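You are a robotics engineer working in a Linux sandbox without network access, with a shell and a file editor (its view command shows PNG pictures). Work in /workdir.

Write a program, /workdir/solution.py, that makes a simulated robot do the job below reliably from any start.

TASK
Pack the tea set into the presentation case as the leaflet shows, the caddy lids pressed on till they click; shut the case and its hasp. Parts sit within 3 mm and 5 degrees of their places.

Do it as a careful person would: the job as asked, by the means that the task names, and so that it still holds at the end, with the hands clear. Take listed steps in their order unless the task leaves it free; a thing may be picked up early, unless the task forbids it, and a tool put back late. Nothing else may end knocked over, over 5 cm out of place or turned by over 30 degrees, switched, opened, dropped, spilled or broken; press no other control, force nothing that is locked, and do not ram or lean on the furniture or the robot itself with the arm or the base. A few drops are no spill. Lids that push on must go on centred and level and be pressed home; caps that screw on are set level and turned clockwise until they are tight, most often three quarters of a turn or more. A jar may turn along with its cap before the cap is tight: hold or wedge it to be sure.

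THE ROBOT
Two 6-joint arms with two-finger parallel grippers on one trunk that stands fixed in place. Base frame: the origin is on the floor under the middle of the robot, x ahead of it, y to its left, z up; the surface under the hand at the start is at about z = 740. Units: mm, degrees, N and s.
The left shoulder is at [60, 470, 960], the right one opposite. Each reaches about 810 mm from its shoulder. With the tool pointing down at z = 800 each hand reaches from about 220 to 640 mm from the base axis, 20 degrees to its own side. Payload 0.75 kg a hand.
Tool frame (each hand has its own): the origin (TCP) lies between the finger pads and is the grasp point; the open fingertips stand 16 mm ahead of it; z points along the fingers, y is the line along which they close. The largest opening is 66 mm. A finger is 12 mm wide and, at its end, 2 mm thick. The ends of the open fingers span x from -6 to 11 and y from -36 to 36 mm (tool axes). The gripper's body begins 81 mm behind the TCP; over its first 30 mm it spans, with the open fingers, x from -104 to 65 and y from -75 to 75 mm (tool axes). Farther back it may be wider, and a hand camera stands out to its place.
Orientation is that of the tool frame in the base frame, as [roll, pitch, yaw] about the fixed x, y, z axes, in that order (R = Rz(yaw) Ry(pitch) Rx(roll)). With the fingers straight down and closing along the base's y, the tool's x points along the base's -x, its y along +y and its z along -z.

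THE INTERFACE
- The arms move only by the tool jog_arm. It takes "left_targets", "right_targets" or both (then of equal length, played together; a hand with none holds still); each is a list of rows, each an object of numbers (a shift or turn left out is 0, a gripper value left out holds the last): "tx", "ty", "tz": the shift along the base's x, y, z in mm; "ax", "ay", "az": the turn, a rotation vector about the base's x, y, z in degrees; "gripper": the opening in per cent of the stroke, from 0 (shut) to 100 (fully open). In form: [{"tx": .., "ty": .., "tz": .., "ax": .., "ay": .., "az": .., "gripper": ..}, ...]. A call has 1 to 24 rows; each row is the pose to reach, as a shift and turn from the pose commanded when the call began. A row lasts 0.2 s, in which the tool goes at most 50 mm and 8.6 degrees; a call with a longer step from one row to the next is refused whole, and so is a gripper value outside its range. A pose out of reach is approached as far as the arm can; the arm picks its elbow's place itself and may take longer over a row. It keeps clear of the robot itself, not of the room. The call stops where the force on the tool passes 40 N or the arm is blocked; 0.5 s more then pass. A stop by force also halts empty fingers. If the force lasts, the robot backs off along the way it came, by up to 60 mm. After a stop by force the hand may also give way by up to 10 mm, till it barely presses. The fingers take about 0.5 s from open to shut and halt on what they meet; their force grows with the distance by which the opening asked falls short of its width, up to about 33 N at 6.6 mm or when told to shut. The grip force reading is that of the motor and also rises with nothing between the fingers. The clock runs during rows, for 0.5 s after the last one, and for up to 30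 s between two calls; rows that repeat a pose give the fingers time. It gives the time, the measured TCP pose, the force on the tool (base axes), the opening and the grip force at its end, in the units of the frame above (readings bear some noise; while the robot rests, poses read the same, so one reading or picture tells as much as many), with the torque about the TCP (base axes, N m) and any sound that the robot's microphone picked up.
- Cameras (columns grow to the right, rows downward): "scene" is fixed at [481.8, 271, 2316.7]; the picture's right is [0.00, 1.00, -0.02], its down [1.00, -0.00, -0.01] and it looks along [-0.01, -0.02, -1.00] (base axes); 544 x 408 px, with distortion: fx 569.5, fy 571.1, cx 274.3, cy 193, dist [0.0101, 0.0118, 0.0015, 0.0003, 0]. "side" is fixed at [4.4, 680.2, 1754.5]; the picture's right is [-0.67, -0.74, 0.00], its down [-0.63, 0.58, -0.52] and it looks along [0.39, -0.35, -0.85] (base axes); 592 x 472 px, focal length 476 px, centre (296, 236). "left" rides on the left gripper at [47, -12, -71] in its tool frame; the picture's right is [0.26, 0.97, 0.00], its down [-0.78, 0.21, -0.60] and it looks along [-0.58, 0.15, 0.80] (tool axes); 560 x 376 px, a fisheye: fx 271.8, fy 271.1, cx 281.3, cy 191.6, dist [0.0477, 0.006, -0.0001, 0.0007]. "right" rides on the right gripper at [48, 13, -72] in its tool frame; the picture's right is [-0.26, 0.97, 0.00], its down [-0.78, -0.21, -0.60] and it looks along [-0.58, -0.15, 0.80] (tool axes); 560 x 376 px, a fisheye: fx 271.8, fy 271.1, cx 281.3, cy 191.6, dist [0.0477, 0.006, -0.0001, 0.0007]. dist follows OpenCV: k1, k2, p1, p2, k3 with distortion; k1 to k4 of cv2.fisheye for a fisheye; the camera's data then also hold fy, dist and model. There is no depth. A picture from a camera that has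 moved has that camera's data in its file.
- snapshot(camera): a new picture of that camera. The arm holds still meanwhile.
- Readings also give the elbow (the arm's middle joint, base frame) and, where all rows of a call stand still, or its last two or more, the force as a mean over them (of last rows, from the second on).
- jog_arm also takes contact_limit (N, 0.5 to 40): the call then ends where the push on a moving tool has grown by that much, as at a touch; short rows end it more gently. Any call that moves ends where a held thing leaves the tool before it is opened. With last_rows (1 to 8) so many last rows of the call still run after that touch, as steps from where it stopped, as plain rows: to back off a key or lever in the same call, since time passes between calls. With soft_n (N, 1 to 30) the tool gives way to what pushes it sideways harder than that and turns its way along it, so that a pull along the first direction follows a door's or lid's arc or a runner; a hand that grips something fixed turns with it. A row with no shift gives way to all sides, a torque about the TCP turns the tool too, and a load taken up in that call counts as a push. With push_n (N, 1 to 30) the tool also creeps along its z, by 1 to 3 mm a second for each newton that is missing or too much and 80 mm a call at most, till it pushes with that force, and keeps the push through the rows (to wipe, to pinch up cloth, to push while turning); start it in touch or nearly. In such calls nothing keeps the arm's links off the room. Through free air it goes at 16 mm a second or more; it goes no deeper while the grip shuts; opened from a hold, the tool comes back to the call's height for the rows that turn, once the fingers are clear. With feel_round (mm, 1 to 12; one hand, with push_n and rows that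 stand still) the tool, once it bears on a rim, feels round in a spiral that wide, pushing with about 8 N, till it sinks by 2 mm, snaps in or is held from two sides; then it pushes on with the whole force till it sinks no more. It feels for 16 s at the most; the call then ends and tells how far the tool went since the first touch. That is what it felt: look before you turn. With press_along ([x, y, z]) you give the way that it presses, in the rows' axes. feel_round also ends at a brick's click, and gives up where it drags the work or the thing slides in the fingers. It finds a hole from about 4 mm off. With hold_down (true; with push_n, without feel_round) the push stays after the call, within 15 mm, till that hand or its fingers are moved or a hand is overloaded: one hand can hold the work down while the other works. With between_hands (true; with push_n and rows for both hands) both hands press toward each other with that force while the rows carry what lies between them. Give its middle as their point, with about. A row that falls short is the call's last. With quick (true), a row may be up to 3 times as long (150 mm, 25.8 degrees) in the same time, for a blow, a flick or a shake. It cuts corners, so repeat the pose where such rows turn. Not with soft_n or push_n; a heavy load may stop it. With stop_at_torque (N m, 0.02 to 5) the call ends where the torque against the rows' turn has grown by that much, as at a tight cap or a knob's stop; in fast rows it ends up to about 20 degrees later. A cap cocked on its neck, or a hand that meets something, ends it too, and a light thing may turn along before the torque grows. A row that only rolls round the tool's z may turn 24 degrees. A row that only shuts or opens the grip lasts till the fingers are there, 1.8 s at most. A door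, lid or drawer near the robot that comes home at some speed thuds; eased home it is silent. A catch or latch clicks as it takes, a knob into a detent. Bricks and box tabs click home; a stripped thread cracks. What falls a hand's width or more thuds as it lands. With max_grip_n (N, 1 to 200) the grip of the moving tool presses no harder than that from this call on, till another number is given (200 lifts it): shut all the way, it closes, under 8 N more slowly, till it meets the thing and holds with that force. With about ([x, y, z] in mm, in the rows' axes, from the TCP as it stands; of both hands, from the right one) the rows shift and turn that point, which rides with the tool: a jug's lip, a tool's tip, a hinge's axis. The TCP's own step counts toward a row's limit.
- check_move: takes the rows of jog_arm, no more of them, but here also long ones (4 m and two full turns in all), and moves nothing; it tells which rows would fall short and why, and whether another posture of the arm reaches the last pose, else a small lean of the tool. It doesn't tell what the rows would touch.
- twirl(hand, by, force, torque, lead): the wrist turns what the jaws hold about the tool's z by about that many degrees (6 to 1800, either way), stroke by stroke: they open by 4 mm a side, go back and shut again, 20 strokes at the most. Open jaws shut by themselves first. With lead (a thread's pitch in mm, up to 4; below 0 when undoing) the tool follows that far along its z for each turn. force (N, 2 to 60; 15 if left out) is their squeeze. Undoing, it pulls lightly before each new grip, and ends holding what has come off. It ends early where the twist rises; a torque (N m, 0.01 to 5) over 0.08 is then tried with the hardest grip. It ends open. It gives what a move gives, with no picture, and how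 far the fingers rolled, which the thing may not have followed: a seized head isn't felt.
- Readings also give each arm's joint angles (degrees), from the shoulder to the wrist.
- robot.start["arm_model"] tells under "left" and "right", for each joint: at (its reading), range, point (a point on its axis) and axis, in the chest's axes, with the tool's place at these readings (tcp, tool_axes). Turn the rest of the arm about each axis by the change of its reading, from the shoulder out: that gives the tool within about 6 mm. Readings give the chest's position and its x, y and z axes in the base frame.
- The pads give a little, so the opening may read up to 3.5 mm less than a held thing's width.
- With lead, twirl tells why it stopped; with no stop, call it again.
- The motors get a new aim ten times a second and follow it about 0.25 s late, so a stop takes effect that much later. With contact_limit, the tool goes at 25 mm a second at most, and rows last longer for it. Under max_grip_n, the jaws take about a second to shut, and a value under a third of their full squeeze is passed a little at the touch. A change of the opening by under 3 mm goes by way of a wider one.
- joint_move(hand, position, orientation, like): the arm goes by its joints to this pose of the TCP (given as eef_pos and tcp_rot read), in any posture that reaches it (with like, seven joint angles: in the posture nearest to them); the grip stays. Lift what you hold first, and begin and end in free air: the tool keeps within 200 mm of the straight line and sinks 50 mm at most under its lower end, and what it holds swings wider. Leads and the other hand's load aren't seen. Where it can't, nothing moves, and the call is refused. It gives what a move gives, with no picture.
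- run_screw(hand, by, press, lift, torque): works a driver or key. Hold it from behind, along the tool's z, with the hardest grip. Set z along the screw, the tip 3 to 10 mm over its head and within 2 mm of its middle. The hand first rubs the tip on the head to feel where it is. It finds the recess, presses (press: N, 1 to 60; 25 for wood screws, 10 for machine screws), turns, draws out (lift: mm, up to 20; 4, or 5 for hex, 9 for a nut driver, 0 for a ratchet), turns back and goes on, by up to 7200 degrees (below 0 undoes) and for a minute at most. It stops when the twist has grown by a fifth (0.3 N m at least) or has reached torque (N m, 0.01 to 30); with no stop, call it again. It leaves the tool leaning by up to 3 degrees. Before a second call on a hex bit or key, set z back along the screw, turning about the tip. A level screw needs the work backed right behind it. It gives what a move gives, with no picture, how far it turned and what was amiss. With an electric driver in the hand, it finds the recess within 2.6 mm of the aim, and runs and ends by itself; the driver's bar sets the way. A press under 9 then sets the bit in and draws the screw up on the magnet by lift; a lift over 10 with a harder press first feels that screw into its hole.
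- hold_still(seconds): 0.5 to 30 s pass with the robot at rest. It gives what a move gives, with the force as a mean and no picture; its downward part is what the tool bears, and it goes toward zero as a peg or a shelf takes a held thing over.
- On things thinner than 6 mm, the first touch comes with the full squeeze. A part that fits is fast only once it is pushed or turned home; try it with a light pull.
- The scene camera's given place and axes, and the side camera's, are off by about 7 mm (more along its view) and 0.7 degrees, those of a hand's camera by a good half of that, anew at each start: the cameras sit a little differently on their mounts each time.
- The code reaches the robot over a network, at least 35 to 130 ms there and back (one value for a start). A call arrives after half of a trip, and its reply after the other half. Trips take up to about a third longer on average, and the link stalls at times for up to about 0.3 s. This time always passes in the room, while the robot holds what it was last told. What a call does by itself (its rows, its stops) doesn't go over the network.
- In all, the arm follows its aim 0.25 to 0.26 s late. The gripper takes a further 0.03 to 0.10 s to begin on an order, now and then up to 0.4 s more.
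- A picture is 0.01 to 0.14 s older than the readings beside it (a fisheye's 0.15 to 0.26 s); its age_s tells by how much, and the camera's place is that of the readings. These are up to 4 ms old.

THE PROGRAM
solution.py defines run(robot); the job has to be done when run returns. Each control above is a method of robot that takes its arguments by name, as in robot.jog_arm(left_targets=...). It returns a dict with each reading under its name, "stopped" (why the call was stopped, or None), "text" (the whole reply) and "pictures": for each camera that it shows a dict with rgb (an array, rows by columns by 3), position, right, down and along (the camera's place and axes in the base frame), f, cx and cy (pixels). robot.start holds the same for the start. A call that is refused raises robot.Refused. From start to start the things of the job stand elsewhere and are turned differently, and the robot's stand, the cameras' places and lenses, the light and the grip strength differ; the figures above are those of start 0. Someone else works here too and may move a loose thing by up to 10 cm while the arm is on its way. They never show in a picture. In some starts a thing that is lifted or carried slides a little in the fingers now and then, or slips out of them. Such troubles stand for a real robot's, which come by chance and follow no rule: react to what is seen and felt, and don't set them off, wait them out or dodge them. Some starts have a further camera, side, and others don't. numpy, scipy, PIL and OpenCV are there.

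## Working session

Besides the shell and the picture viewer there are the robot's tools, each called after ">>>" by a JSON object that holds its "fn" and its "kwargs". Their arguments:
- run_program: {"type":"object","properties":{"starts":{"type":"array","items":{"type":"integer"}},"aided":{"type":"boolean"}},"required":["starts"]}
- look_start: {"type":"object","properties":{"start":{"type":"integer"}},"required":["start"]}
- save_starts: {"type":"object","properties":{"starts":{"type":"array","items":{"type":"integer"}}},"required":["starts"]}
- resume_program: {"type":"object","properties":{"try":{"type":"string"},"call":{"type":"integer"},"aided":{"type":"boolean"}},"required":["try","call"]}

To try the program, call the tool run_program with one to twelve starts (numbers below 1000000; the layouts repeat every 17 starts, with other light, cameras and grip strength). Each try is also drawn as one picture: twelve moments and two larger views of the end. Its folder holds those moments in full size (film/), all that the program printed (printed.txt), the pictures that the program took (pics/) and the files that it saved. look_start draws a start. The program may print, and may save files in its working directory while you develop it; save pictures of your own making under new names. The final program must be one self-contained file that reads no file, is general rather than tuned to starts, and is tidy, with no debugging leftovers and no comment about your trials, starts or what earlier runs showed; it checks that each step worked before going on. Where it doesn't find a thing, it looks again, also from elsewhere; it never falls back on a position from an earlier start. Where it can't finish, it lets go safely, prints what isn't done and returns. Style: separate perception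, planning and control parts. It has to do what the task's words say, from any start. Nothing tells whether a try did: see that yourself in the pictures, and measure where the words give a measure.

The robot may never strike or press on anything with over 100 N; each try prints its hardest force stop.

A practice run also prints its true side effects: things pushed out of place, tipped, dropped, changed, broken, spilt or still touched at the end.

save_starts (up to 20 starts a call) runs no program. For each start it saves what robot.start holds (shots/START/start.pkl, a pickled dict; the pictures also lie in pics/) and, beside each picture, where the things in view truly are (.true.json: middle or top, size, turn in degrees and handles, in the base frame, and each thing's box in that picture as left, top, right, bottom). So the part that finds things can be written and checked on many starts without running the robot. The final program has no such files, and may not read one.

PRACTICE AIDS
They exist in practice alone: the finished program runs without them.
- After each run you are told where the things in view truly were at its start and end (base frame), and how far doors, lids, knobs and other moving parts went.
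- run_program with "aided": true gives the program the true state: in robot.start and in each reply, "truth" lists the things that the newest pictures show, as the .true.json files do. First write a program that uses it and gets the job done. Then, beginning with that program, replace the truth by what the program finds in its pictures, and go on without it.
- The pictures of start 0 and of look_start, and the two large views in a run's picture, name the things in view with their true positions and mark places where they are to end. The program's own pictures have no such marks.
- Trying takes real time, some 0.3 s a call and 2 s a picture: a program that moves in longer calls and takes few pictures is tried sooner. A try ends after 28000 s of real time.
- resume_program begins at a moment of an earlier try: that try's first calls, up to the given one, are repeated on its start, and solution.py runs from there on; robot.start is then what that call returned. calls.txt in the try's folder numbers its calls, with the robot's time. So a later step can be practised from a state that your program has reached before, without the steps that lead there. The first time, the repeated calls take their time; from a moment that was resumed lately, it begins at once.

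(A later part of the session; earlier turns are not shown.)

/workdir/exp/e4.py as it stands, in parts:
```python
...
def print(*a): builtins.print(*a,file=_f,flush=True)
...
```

```bash
cd /workdir; ls; wc -l src/*.py; ./py -c "import sol; print('ok')"
```

```text
__pycache__
build
dev.py
ed.py
exp
fpall
mont.py
pics
py
runs
shots
sol.py
solution.py
src
start0
v
   168 src/a_base.py
    79 src/b_arm.py
    65 src/c_colour.py
   201 src/d_edges.py
   149 src/e_shapes.py
   202 src/e_turned.py
   106 src/f_layout.py
   163 src/g_calibration.py
    69 src/h_eyes.py
   156 src/i_world.py
    97 src/j_eyes.py
   212 src/j_find.py
   106 src/k_plan.py
   195 src/l_grasp.py
    77 src/m_control.py
    98 src/n_rig.py
  2143 total
ok
```

```bash
cd /workdir; cat src/a_base.py src/b_arm.py
```

```text
import math
import time

import cv2
import numpy as np
from scipy.optimize import linear_sum_assignment
from scipy.spatial.transform import Rotation

cv2.setNumThreads(1)

# ======================================================================
# Geometry: poses are 4x4 matrices in mm; angles are degrees
# ======================================================================

UP = np.array([0.0, 0.0, 1.0])


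def vec(*values):
    return np.array(values, float)


def unit(v):
    return v / (np.linalg.norm(v, axis=-1, keepdims=True) + 1e-12)


def norm(v):
    return float(np.linalg.norm(v))


def wrap(angle):
    return (angle + 180.0) % 360.0 - 180.0


def heading(v):
    return math.degrees(math.atan2(v[1], v[0]))


def bearing(angle):
    return vec(math.cos(math.radians(angle)), math.sin(math.radians(angle)), 0.0)


def angle_between(a, b):
    return math.degrees(math.atan2(norm(np.cross(a, b)), float(np.dot(a, b))))


def turn(rotvec):
    """Rotation matrix of a rotation vector in degrees."""
    return cv2.Rodrigues(np.radians(np.asarray(rotvec, float)))[0]


def turn_of(R):
    return Rotation.from_matrix(R).as_rotvec(degrees=True)


def turn_z(angle):
    return turn([0.0, 0.0, angle])


def turn_onto(a, b):
    """The least rotation that takes direction a to direction b."""
    axis = np.cross(a, b)
    if norm(axis) < 1e-9:
        return np.eye(3) if np.dot(a, b) > 0 else turn(180 * unit(np.cross(a, a[[1, 2, 0]] + [0.1, 0, 0])))
    return turn(unit(axis) * angle_between(a, b))


def pose(p=(0.0, 0.0, 0.0), R=None):
    T = np.eye(4)
    T[:3, 3] = p
    if R is not None:
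        T[:3, :3] = R
    return T


def inverse(T):
    return pose(-T[:3, :3].T @ T[:3, 3], T[:3, :3].T)


def apply(T, points):
    return np.asarray(points, float) @ T[:3, :3].T + T[:3, 3]


def shifted(T, shift):
    return pose(T[:3, 3] + shift, T[:3, :3])


def turned_about(T, point, R):
    return pose(point + R @ (T[:3, 3] - point), R @ T[:3, :3])


def difference(goal, T):
    """Shift and rotation vector, in the base's axes, that take T to goal."""
    return np.r_[goal[:3, 3] - T[:3, 3], turn_of(goal[:3, :3] @ T[:3, :3].T)]


def moved(T, step):
    return pose(T[:3, 3] + step[:3], turn(step[3:]) @ T[:3, :3])


def tool_axes(azimuth, lean=0.0, roll=0.0):
    """Tool pointing down, its fingers leaning toward the azimuth, then rolled about its own z."""
    return turn_z(azimuth) @ turn([0.0, -lean, 0.0]) @ np.diag([-1.0, 1.0, -1.0]) @ turn_z(roll)


# ======================================================================
# Cameras
# ======================================================================

class Lens:
    """Maps between pixels and directions in a camera's own axes."""

    def __init__(self, picture):
        self.f = vec(picture['f'], picture.get('fy', picture['f']))
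        self.c = vec(picture['cx'], picture['cy']) - 0.5
        self.fisheye = picture.get('model') == 'fisheye'
        self.k = np.r_[picture.get('dist', np.zeros(5)), np.zeros(5)][:5]
        self.height, self.width = picture['rgb'].shape[:2]

    def _bend(self, theta):
        t = theta * theta
        k = self.k
        return 1 + t * (k[0] + t * (k[1] + t * (k[2] + t * k[3])))

    def _distort(self, x, y):
        k1, k2, p1, p2, k3 = self.k
        r = np.minimum(x * x + y * y, 4.0)
        g = 1 + r * (k1 + r * (k2 + r * k3))
        return (x * g + 2 * p1 * x * y + p2 * (r + 2 * x * x),
                y * g + p1 * (r + 2 * y * y) + 2 * p2 * x * y)

    def project(self, P):
        x, y, z = P[..., 0], P[..., 1], P[..., 2]
        if self.fisheye:
            r = np.hypot(x, y) + 1e-9
            theta = np.arctan2(r, z)
            s = theta * self._bend(theta) / r
            u, v = x * s, y * s
        else:
            z = np.maximum(z, 1.0)
            u, v = self._distort(x / z, y / z)
        return np.stack([u, v], -1) * self.f + self.c

    def rays(self, pixels):
        q = (np.asarray(pixels, float) - self.c) / self.f
        u, v = q[..., 0], q[..., 1]
        if self.fisheye:
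            r = np.hypot(u, v) + 1e-9
            theta = r
            for _ in range(12):
                theta = r / self._bend(theta)
            s = np.sin(theta) / r
            return np.stack([u * s, v * s, np.cos(theta)], -1)
        x, y = u, v
        for _ in range(8):
            a, b = self._distort(x, y)
            x, y = x + u - a, y + v - b
        return unit(np.stack([x, y, np.ones_like(x)], -1))


def camera_pose(picture):
    axes = np.array([picture['right'], picture['down'], picture['along']], float).T
    return pose(picture['position'], Rotation.from_matrix(axes).as_matrix())


def read_pose(reading, side):
    R = Rotation.from_euler('xyz', reading[side + '_tcp_rot'], degrees=True).as_matrix()
    return pose(reading[side + '_eef_pos'], R)

# ======================================================================
# The arm's geometry
# ======================================================================

SIDES = ('left', 'right')
REAL_JOINTS = [0, 1, 3, 4, 5, 6]


def spin(axis, angles):
    """Rotation matrices about the y (1) or z (2) axis for an array of angles."""
    c, s = np.cos(np.radians(angles)), np.sin(np.radians(angles))
    R = np.zeros(np.shape(angles) + (3, 3))
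    i, j = (axis + 1) % 3, (axis + 2) % 3
    R[..., axis, axis] = 1.0
    R[..., i, i], R[..., i, j], R[..., j, i], R[..., j, j] = c, -s, s, c
    return R


class Linkage:
    """Kinematics of one arm. Its angles are waist, shoulder, elbow, forearm roll, wrist pitch and tool roll."""

    def __init__(self, start, side):
        model = start['arm_model'][side]
        point, at = np.array(model['point'], float), np.array(model['at'], float)
        self.side = side
        self.shoulder = point[1] + np.round(np.array(start['chest position'], float) / 5) * 5
        upper = point[3] - point[1]
        self.upper = norm(upper)
        self.bend = angle_between(upper, UP) * np.sign(upper[0]) - at[1]
        self.fore = norm(point[5] - point[3])
        self.hand = norm(np.array(model['tcp']) - point[5])
        mirror = np.sign(model['axis'][0][2])
        self.signs = vec(mirror, 1, 1, mirror, 1, mirror)
        self.limits = np.sort(np.array(model['range'], float)[REAL_JOINTS] * self.signs[:, None], 1)

    def angles(self, reading):
        return np.array(reading[self.side + '_joint angles'], float)[REAL_JOINTS] * self.signs

    def frames(self, a):
        """Elbow, wrist, the forearm's axes and the tool's pose."""
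        waist = spin(2, a[..., 0])
        elbow = self.shoulder + (waist @ spin(1, a[..., 1] + self.bend))[..., 2] * self.upper
        fore = waist @ spin(1, a[..., 1] + a[..., 2]) @ spin(2, a[..., 3])
        wrist = elbow + fore[..., 2] * self.fore
        T = np.zeros(a.shape[:-1] + (4, 4))
        T[..., :3, :3] = fore @ spin(1, a[..., 4]) @ spin(2, a[..., 5])
        T[..., :3, 3] = wrist + T[..., :3, 2] * self.hand
        T[..., 3, 3] = 1.0
        return elbow, wrist, fore, T

    def tool(self, a):
        return self.frames(a)[3]

    def solve(self, T):
        """Angles for the poses, and how many millimetres of reach or degrees of travel each leaves to spare."""
        d = T[..., :3, 3] - T[..., :3, 2] * self.hand - self.shoulder
        out, span = np.hypot(d[..., 0], d[..., 1]), np.linalg.norm(d, axis=-1)
        u, f = self.upper, self.fore
        lift = np.degrees(np.arccos(np.clip((u * u + span ** 2 - f * f) / (2 * u * span), -1, 1)))
        fold = np.degrees(np.arccos(np.clip((span ** 2 - u * u - f * f) / (2 * u * f), -1, 1)))
        waist = np.degrees(np.arctan2(d[..., 1], d[..., 0]))
        shoulder = np.degrees(np.arctan2(out, d[..., 2])) - lift - self.bend
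        elbow = fold + self.bend
        W = np.swapaxes(spin(2, waist) @ spin(1, shoulder + elbow), -1, -2) @ T[..., :3, :3]
        a = np.stack([waist, shoulder, elbow,
                      np.degrees(np.arctan2(W[..., 1, 2], W[..., 0, 2])),
                      np.degrees(np.arccos(np.clip(W[..., 2, 2], -1, 1))),
                      np.degrees(np.arctan2(W[..., 2, 1], -W[..., 2, 0]))], -1)
        travel = np.minimum(a - self.limits[:, 0], self.limits[:, 1] - a)
        spare = np.minimum.reduce([u + f - span, 1.5 * travel.min(-1), a[..., 4] - 6.0,
                                   110.0 - np.abs(a[..., 3])])
        return a, spare

    def azimuth(self, point):
        return heading(point - self.shoulder)

    def distance(self, point):
        return norm((point - self.shoulder)[:2])
```

```bash
cd /workdir; cat src/e_shapes.py src/e_turned.py
```

```text
# ======================================================================
# Shapes: the case, the boards and the hand
# ======================================================================

TABLE_Z = 740.0
BOARD_HALF, BOARD_THICK = vec(165.0, 130.0), 8.0

# The case's frame lies on the table under its middle: x from the teapot to the caddies, y toward the hinge.
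CASE_HALF, CASE_INNER, CASE_TOP, INSERT_TOP = vec(163.0, 103.0), vec(155.8, 95.8), 44.0, 39.8
WELLS = {'teapot': (-89.0, 51.8, 31.6, 31.0), 'pitcher': (12.2, 51.8, 27.5, 28.0),
         'red caddy': (73.2, 51.8, 22.2, 28.0), 'green caddy': (125.3, 51.8, 22.2, 28.0),
         'saucer 1': (-111.0, -25.3, 29.4, 8.0), 'saucer 2': (-37.0, -25.3, 29.4, 8.0),
         'saucer 3': (37.0, -25.3, 29.4, 8.0), 'saucer 4': (111.0, -25.3, 29.4, 8.0)}
TEAPOT_SLOT, TEAPOT_SLOT_HALF = (-149.0, -33.0), 8.3
SCOOP_SLOT_HALF, SCOOP_SLOT, SCOOP_SLOT_DEPTH = 56.4, (-92.0, -63.0), 6.0
HINGE, LID_OPEN, LID_DEPTH, LID_HOLLOW = vec(0.0, 106.0, 45.0), 100.0, 45.0, 35.0
HASP_HINGE, HASP_LENGTH, HASP_HALF = vec(0.0, -105.0, 56.0), 41.0, 11.0


def box_points(low, high, steps=1):
    """Corners of a box, with further points along its edges."""
    t = np.linspace(0, 1, steps + 1)
    grid = np.stack(np.meshgrid(t, t, t, indexing='ij'), -1).reshape(-1, 3)
    return low + grid[np.sum((grid == 0) | (grid == 1), 1) >= 2] * (np.asarray(high) - low)


def box_distance(points, low, high):
    d = np.maximum(low - points, points - high)
    return np.linalg.norm(np.maximum(d, 0.0), axis=-1) + np.minimum(d.max(-1), 0.0)


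def crosses_box(T, box, eyes, points, margin=0.0):
    """For each eye and point, whether the line between them runs through the box."""
    a, b = apply(inverse(T), eyes)[..., None, :], apply(inverse(T), points)
    d = b - a + 1e-9
    first, second = (box[0] - margin - a) / d, (box[1] + margin - a) / d
    enter, leave = np.minimum(first, second).max(-1), np.maximum(first, second).min(-1)
    return (enter < leave) & (leave > 0) & (enter < 1)


CASE_BOX = (vec(-CASE_HALF[0], -CASE_HALF[1], 0.0), vec(*CASE_HALF, CASE_TOP))
LID_BOX = (vec(-CASE_HALF[0], -CASE_HALF[1], CASE_TOP), vec(*CASE_HALF, CASE_TOP + LID_DEPTH))
HASP_BOX = (HASP_HINGE - vec(HASP_HALF, HASP_LENGTH, 5.0), HASP_HINGE + vec(HASP_HALF, 0.0, 3.0))


def case_distance(points):
    hollow = box_distance(points, vec(*-CASE_INNER, INSERT_TOP), vec(*CASE_INNER, 200.0))
    return np.maximum(box_distance(points, *CASE_BOX), -hollow)


def lid_distance(points):
    hollow = box_distance(points, vec(*-CASE_INNER, -200.0), vec(*CASE_INNER, CASE_TOP + LID_HOLLOW))
    return np.minimum(np.maximum(box_distance(points, *LID_BOX), -hollow), box_distance(points, *HASP_BOX))


def board_distance(points):
    return box_distance(points, vec(*-BOARD_HALF, -20.0), vec(*BOARD_HALF, BOARD_THICK))


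def lid_pose(angle):
    """Takes points of the shut lid, in the case's frame, to their places with the lid open by that angle."""
    return turned_about(pose(), HINGE, turn([-angle, 0.0, 0.0]))


def case_outline(eye):
    """The edges of the case's lower half that show from the eye."""
    pieces = []

    def line(a, b, outward, change, count):
        pieces.append(Edges.line(a, b, outward, change, count))

    for axis in (0, 1):
        for sign in (1, -1):
            n = np.eye(3)[axis] * sign
            half = np.eye(3)[1 - axis] * (CASE_INNER[1 - axis] - 6)
            inner, outer = n * CASE_INNER[axis], n * CASE_HALF[axis]
            lining = inner + UP * (INSERT_TOP if eye @ n < CASE_INNER[axis] else CASE_TOP)
            line(lining - half, lining + half, n, -YELLOWER, 24)
            if axis == 0 or sign < 0:
                outline = outer + UP * (CASE_TOP if eye @ n < CASE_HALF[axis] else 0.0)
                line(outline - half, outline + half, n, -BLUER, 24)
    for name, (x, y, radius, depth) in WELLS.items():
        centre = vec(x, y, INSERT_TOP)
        rim = Edges.circle(centre, radius, BRIGHTER, 28)
        whole = (np.abs(rim.outward[:, 1]) > 0.35) | (name != 'teapot')
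        facing = np.sum((eye - rim.point) * rim.outward, 1) < 0
        pieces.append(rim[whole & (facing | (depth > 12))])
    y = WELLS['teapot'][1]
    for x, inward in zip(TEAPOT_SLOT, (1, -1)):
        line(vec(x, y - 5, INSERT_TOP), vec(x, y + 5, INSERT_TOP), vec(-inward, 0, 0), BRIGHTER, 3)
        for sign in (1, -1):
            a = vec(x + 2 * inward, y + sign * TEAPOT_SLOT_HALF, INSERT_TOP)
            line(a, a + vec(20 * inward, 0, 0), vec(0, sign, 0), BRIGHTER, 4)
    return Edges.join(pieces)


def board_outline(eye):
    pieces = []
    for axis in (0, 1):
        for sign in (1, -1):
            n = np.eye(3)[axis] * sign
            half = np.eye(3)[1 - axis] * (BOARD_HALF[1 - axis] - 4)
            middle = n * BOARD_HALF[axis] + UP * (BOARD_THICK if eye @ n < BOARD_HALF[axis] else 0.0)
            pieces.append(Edges.line(middle - half, middle + half, n, -YELLOWER, 30))
    return Edges.join(pieces)


# Corners of a finger as its camera sees it, in tool axes, with y counted outward from the pad's face.
FINGER_FAR_TIP, FINGER_NEAR_TIP, FINGER_OUTER_TIP = vec(-1.2, 0.05, 15.9), vec(6.1, 0.1, 15.9), vec(8.6, 2.35, 15.9)
FINGER_FAR_ROOT, FINGER_OUTER_ROOT = vec(-19.3, 5.0, -35.0), vec(14.8, 15.0, -14.0)
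FINGER_SILHOUETTE = np.array([FINGER_FAR_TIP, FINGER_NEAR_TIP, FINGER_OUTER_TIP, (16.0, 17.5, -20.0),
                              (16.0, 34.0, -24.0), (20.0, 42.0, -36.0), (20.0, 60.0, -70.0),
                              (0.0, 60.0, -110.0), (-40.0, 0.0, -110.0), (-30.0, 2.0, -62.0), FINGER_FAR_ROOT])

# Sections of a finger (z, least and most x, inner and outer y), and boxes of the hand's body.
FINGER_SECTIONS = np.array([(16, -1.2, 8.6, 0, 2.4), (8, -4.5, 10, 0.3, 5), (0, -7.5, 11, 0.5, 8), (-10, -12, 13.5, 1, 12),
                            (-21, -17.5, 16, 2, 16), (-33, -24, 19, 3, 20), (-46, -31, 22, 4, 25), (-64, -23, 17, 4, 25)])
HAND_BOXES = [((-22, -77, -97), (18, 77, -74), 7), ((-120, -24, -138), (-66, 24, -95), 2),
              ((18, -25, -90), (60, 25, -70), 2), ((-45, -25, -135), (12, 25, -97), 1)]
HAND_BOUNDS = (-125, -80, -240), (65, 80, 20)
PAD_X = 3.0


def on_finger(points, sign, gap):
    return points * vec(1, sign, 1) + vec(0, sign * gap / 2, 0)


def finger_outline(gap):
    pieces = []
    for sign in (1, -1):
        for a, b, begin, end, outward, count in (
                (FINGER_FAR_TIP, FINGER_FAR_ROOT, 0.08, 0.9, (-1, -sign, 0), 24),
                (FINGER_FAR_TIP, FINGER_NEAR_TIP, 0.15, 0.85, (0, -sign, 1), 8),
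                (FINGER_OUTER_TIP, FINGER_OUTER_ROOT, 0.06, 1.2, (1, sign, 0), 20)):
            a, b = on_finger(a, sign, gap), on_finger(b, sign, gap)
            pieces.append(Edges.line(a + begin * (b - a), a + end * (b - a), outward, BRIGHTER, count))
    return Edges.join(pieces)


def hand_balls(gap):
    """Points on the hand with the room (mm) that each needs."""
    finger = np.array([(x, y, z, 0.06 * (16 - z)) for z, low, high, inner, outer in FINGER_SECTIONS
                       for x, y in ((low, inner), (high, inner), (low, outer), (high, outer))])
    balls = [np.c_[on_finger(finger[:, :3], sign, gap), finger[:, 3]] for sign in (1, -1)]
    for low, high, steps in HAND_BOXES:
        balls.append([(x, y, z, 7.0) for x in np.linspace(low[0], high[0], 2 + (steps == 2))
                      for y in np.linspace(low[1], high[1], steps + 1) for z in (low[2], high[2])])
    return np.vstack(balls + [[(-8, 0, -150, 48), (0, 0, -200, 48)]])

# ======================================================================
# Shapes: the parts of the tea set. A part's frame lies in the middle of its foot, z along its axis.
# ======================================================================

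CHINA, STEEL, WOOD, KNOB = bits(GREY), bits(GREY, DARK) | MIRROR, bits(BROWN), bits(NAVY, CLOTH)
RED_PAINT, GREEN_PAINT = bits(RED, RUST, BROWN), bits(GREEN, OLIVE)


class Turned:
    """A round part.

    profile: (radius, height, materials from there up) of its outside; rings: (radius, height, change of colour, kind)
    of further edges; tilts: how it can come to rest; grip: (height, depth in the fingers) at which it is held.
    """
    round, azimuths = True, range(0, 360, 15)

    def __init__(self, name, profile, rings, tilts, grip):
        self.name, self.rings, self.tilts, self.grip = name, rings, tilts, grip
        self.profile = np.array([row[:2] for row in profile], float)
        self.skins = np.array([row[2] for row in profile])
        self.radius, self.height = self.profile.max(0)
        self.span = self.radius
        self.width = 2 * float(self.radius_at(grip[0]))
        self.middle = vec(0, 0, self.height / 2)
        a = (np.arange(36) + 0.5) * 2 * np.pi / 36
        self.radial = np.c_[np.cos(a), np.sin(a), 0 * a]
        self.body = (self.profile[:, None, :1] * self.radial[::2] + self.profile[:, None, 1:] * UP).reshape(-1, 3)
        self.hulls = [self.body]

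    def radius_at(self, heights):
        return np.interp(heights, self.profile[:, 1], self.profile[:, 0], left=0.0, right=0.0)

    def distance(self, points):
        h = points[..., 2]
        side = np.hypot(points[..., 0], points[..., 1]) - np.interp(h, self.profile[:, 1], self.profile[:, 0])
        end = np.maximum(-h, h - self.height)
        return np.hypot(np.maximum(side, 0), np.maximum(end, 0)) + np.minimum(np.maximum(side, end), 0)

    def pierced(self, eye, points, front_only):
        """Whether the lines of sight to the points run through the part."""
        d = unit(points - eye)
        level = (self.profile[:, 1] - points[:, 2:]) / np.where(np.abs(d[:, 2:]) < 1e-3, 1e-3, d[:, 2:])
        nearest = -np.sum(points[:, :2] * d[:, :2], 1) / (np.sum(d[:, :2] ** 2, 1) + 1e-9)
        t = np.c_[level, nearest[:, None] * vec(0.15, 0.5, 1.0)]
        q = points[:, None] + t[..., None] * d[:, None]
        limit = np.c_[np.broadcast_to(self.profile[:, 0], level.shape), self.radius_at(q[:, -3:, 2])]
        inside = np.hypot(q[..., 0], q[..., 1]) < limit - 0.06
        return np.any(inside & (t < -0.3) if front_only else inside, 1)

    def silhouette(self, eye):
        r, h = self.profile.T
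        count = len(self.radial)
        radial = np.tile(self.radial, (len(r), 1))
        points = np.repeat(r, count)[:, None] * radial + np.repeat(h, count)[:, None] * UP
        pieces = [Edges(points, np.c_[-radial[:, 1], radial[:, 0], radial[:, 2]], radial, ANY_CHANGE,
                        np.repeat(self.skins | np.roll(self.skins, 1) * (h > 0), count))
                  [(np.repeat(r, count) > 16.8) | (np.arange(len(points)) % 2 == 0)]]
        away, toward = math.hypot(eye[0], eye[1]) + 1e-6, math.atan2(eye[1], eye[0])
        for k in np.flatnonzero(np.diff(h) > 2.5):
            cosine = (r[k] + (eye[2] - h[k]) * (r[k + 1] - r[k]) / (h[k + 1] - h[k])) / away
            for sign in (1, -1) if abs(cosine) < 1 else ():
                out = bearing(math.degrees(toward + sign * math.acos(cosine)))
                a, b = r[k] * out + h[k] * UP, r[k + 1] * out + h[k + 1] * UP
                seen = math.sqrt(max(norm(b - a) ** 2 - float((b - a) @ unit(a - eye)) ** 2, 0.0))
                if seen > 2.1:
                    pieces.append(Edges.line(a, b, out, ANY_CHANGE, round(seen / 4), self.skins[k]))
        edges = Edges.join(pieces)
        edges = edges[~self.pierced(eye, edges.point, False)]
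        outward = unit(np.cross(edges.tangent, edges.point - eye))
        from_axis = edges.point - UP * np.clip(edges.point[:, 2:], 1.0, self.height - 1.0)
        sign = np.sign(np.sum(outward * from_axis, 1))
        return Edges(edges.point, edges.tangent, outward * sign[:, None], ANY_CHANGE, edges.inside)

    def outline(self, eye):
        pieces = [self.silhouette(eye)]
        for radius, height, change, kind in self.rings:
            ring = Edges.circle(height * UP, radius, change, 28)
            if kind == 'mouth':
                opening = ring.point + (eye - ring.point) * (self.height - height) / max(eye[2] - height, 1e-3)
                clear = np.hypot(opening[:, 0], opening[:, 1]) < self.profile[-1, 0] - 1.5
                pieces.append(ring[clear & (eye[2] > height + 15)])
            elif kind == 'knob':
                pieces.append(ball_edges(eye, height * UP, radius, change))
            else:
                facing = np.sum(ring.outward * unit(eye - ring.point), 1) > 0.25
                keep = facing & ~self.pierced(eye, ring.point, True) & ((eye[2] > height + 15) | (kind == 'band'))
                pieces.append(Edges(ring.point, ring.tangent, -UP, change)[keep])
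        return Edges.join(pieces)


def ball_edges(eye, centre, radius, change):
    """The outline of a ball on a lid, as far as the lid does not hide it."""
    edges = Edges.circle(np.zeros(3), radius, change, 12).placed(pose(centre, turn_onto(UP, unit(eye - centre))))
    return edges[(edges.point[:, 2] > centre[2] - 0.6 * radius) & (eye[2] > centre[2])]


class Teapot(Turned):
    """A round body with a spout toward -x and a handle toward +x; these are (x, height, radius) along their middles."""
    round, azimuths = False, (0, 15, 30, 150, 165, 180, 195, 210, 330, 345)
    TUBES = (np.array([(-32, 19.5, 5.4), (-41, 23, 5.0), (-46, 33, 4.3), (-49, 41, 3.9), (-55, 46.5, 3.6)]),
             np.array([(29, 38.5, 3.2), (38, 40, 3.2), (46, 35, 3.2), (48.6, 27, 3.2), (46, 19, 3.2), (39, 15, 3.2),
                       (32, 14, 3.2)]))
    TUBE_BOX = (vec(-58.0, -5.5, 11.0), vec(52.0, 5.5, 49.0))

    def __init__(self, *args):
        super().__init__(*args)
        self.hulls, self.span = [self.body, box_points(*self.TUBE_BOX)], 58.0

    def distance(self, points):
        return np.minimum(super().distance(points), box_distance(points, *self.TUBE_BOX))

    def outline(self, eye):
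        pieces = []
        for tube in self.TUBES:
            knots = np.insert(tube, 1, 0.0, 1)
            samples = np.concatenate([knots[:-1] + t * np.diff(knots, axis=0) for t in (0.25, 0.75)])
            along = np.tile(unit(np.diff(knots[:, :3], axis=0)), (2, 1))
            across = unit(np.cross(along, samples[:, :3] - eye))
            pieces += [Edges(samples[:, :3] + side * samples[:, 3:], along, side, ANY_CHANGE, CHINA)
                       for side in (across, -across)]
        tubes = Edges.join(pieces)
        return Edges.join([super().outline(eye), tubes[~self.pierced(eye, tubes.point, False)]])


class Scoop:
    """A trough along x, open at both ends."""
    name, round, azimuths, tilts, grip = 'scoop', False, (0, 180), (0,), (7.0, 12.0)
    half_length, radius, inner, height, foot = 55.0, 12.8, 10.3, 10.0, 6.0
    width, span, middle = 2 * radius, 56.0, vec(0, 0, height / 2)

    def __init__(self):
        self.box = vec(-self.half_length, -self.radius, 0.0), vec(self.half_length, self.radius, self.height)
        self.body = np.array([(x, sign * y, z) for x in np.linspace(-1, 1, 23) * self.half_length for sign in (1, -1)
                              for y, z in ((self.foot, 0.0), (11.0, 3.5), (self.radius, self.height))])
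        self.hulls = [self.body]

    def distance(self, points):
        return box_distance(points, *self.box)

    def outline(self, eye):
        pieces = []
        for sign in (1, -1):
            for y, change in ((self.radius, -BRIGHTER), (self.inner, BRIGHTER)):
                end = vec(self.half_length - 3, sign * y, self.height)
                pieces.append(Edges.line(end * vec(-1, 1, 1), end, vec(0, sign, 0), change, 16))
            end = vec(sign * self.half_length, self.foot, 2.0)
            pieces.append(Edges.line(end * vec(1, -1, 1), end, vec(sign, 0, 0), ANY_CHANGE, 6))
        return Edges.join(pieces)


def caddy(name, paint, change):
    return Turned(name, [(20.8, 0, paint | MIRROR), (21.0, 44, paint | MIRROR), (19.5, 44.1, STEEL), (19.3, 56.5, STEEL), (18.2, 58, STEEL)],
                  [(18.4, 58, -BRIGHTER, 'rim'), (21.0, 42.4, change, 'band')], (0, 90), (37.0, 8.0))


def caddy_lid(name, paint):
    return Turned(name, [(21.2, 0, paint), (21.4, 13.1, paint), (20.7, 14, paint)],
                  [(21.0, 13.6, -BRIGHTER, 'rim')], (0,), (7.5, 11.0))


TEAPOT = Teapot('teapot', [(r, h, CHINA) for r, h in ((20, 0), (26.7, 7), (29.8, 14), (30, 22), (30, 30), (28.9, 38),
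                                                       (23, 44), (23, 50))],
                [(19.5, 50, BRIGHTER, 'mouth'), (23, 50, -BRIGHTER, 'rim')], (0,), (32.0, 12.0))
PITCHER = Turned('pitcher', [(r, h, CHINA) for r, h in ((17.7, 0), (17.7, 3), (25.6, 10.9), (25.8, 49), (25.8, 50))],
                 [(22.8, 50, BRIGHTER, 'mouth'), (25.9, 49.6, -BRIGHTER, 'rim')], (0, 90, 180), (38.0, 8.0))
INFUSER = Turned('infuser', [(r, h, STEEL) for r, h in ((16, 0), (17, 31), (22.8, 31.1), (23, 33))],
                 [(15.7, 33, BRIGHTER, 'mouth'), (23, 33, -BRIGHTER, 'rim')], (0, 80, 180), (32.0, 11.0))
SIEVE = Turned('sieve', [(r, h, CHINA) for r, h in ((18, 0), (21.5, 7), (27.2, 12), (28.1, 18), (28, 19))],
               [(25.4, 19, BRIGHTER, 'mouth'), (28, 18.6, -BRIGHTER, 'rim')], (0, 180), (16.0, 9.0))
POT_LID = Turned('teapot lid', [(14, 0, CHINA), (14, 7, CHINA), (22.7, 7.1, CHINA), (23.1, 8.9, CHINA),
                                (5, 14, KNOB), (6.5, 19.5, KNOB), (4.5, 23.5, KNOB)],
                 [(6.0, 19.0, -BLUER, 'knob')], (0, 38), (19.5, 12.0))
RED_CADDY, GREEN_CADDY = caddy('red caddy', RED_PAINT, REDDER), caddy('green caddy', GREEN_PAINT, vec(-0.6, 1, -0.4))
RED_LID, GREEN_LID = caddy_lid('red lid', RED_PAINT), caddy_lid('green lid', GREEN_PAINT)
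SAUCER = Turned('saucer', [(27.6, 0, WOOD), (28.1, 13.2, WOOD), (27.9, 13.8, WOOD)],
                [(14.5, 4.8, ANY_CHANGE, 'mouth'), (28, 13.5, -BRIGHTER, 'rim')], (0,), (10.0, 12.0))
CUP = Turned('cup', [(r, h, CHINA) for r, h in ((12.3, 0), (12.3, 3), (16.5, 7.1), (20.8, 14), (22.9, 23), (25, 33.5),
                                                (24.9, 34))],
             [(22.6, 34, BRIGHTER, 'mouth'), (25, 33.6, -BRIGHTER, 'rim')], (0, 63, 180), (32.5, 7.0))
SCOOP = Scoop()

TEA_SET = {TEAPOT: 1, PITCHER: 1, INFUSER: 1, SIEVE: 1, POT_LID: 1, RED_CADDY: 1, GREEN_CADDY: 1, RED_LID: 1,
           GREEN_LID: 1, SAUCER: 4, CUP: 4, SCOOP: 1}


class Part:
    """One thing of the set, at a pose; merit tells how well the pictures bore that out."""

    def __init__(self, shape, T, merit=0.0):
        self.shape, self.T, self.merit = shape, T, merit

    @property
    def middle(self):
        return apply(self.T, self.shape.middle)

    @property
    def tilt(self):
        return angle_between(self.T[:3, 2], UP)

    def hulls(self):
        return [apply(self.T, hull) for hull in self.shape.hulls]
```

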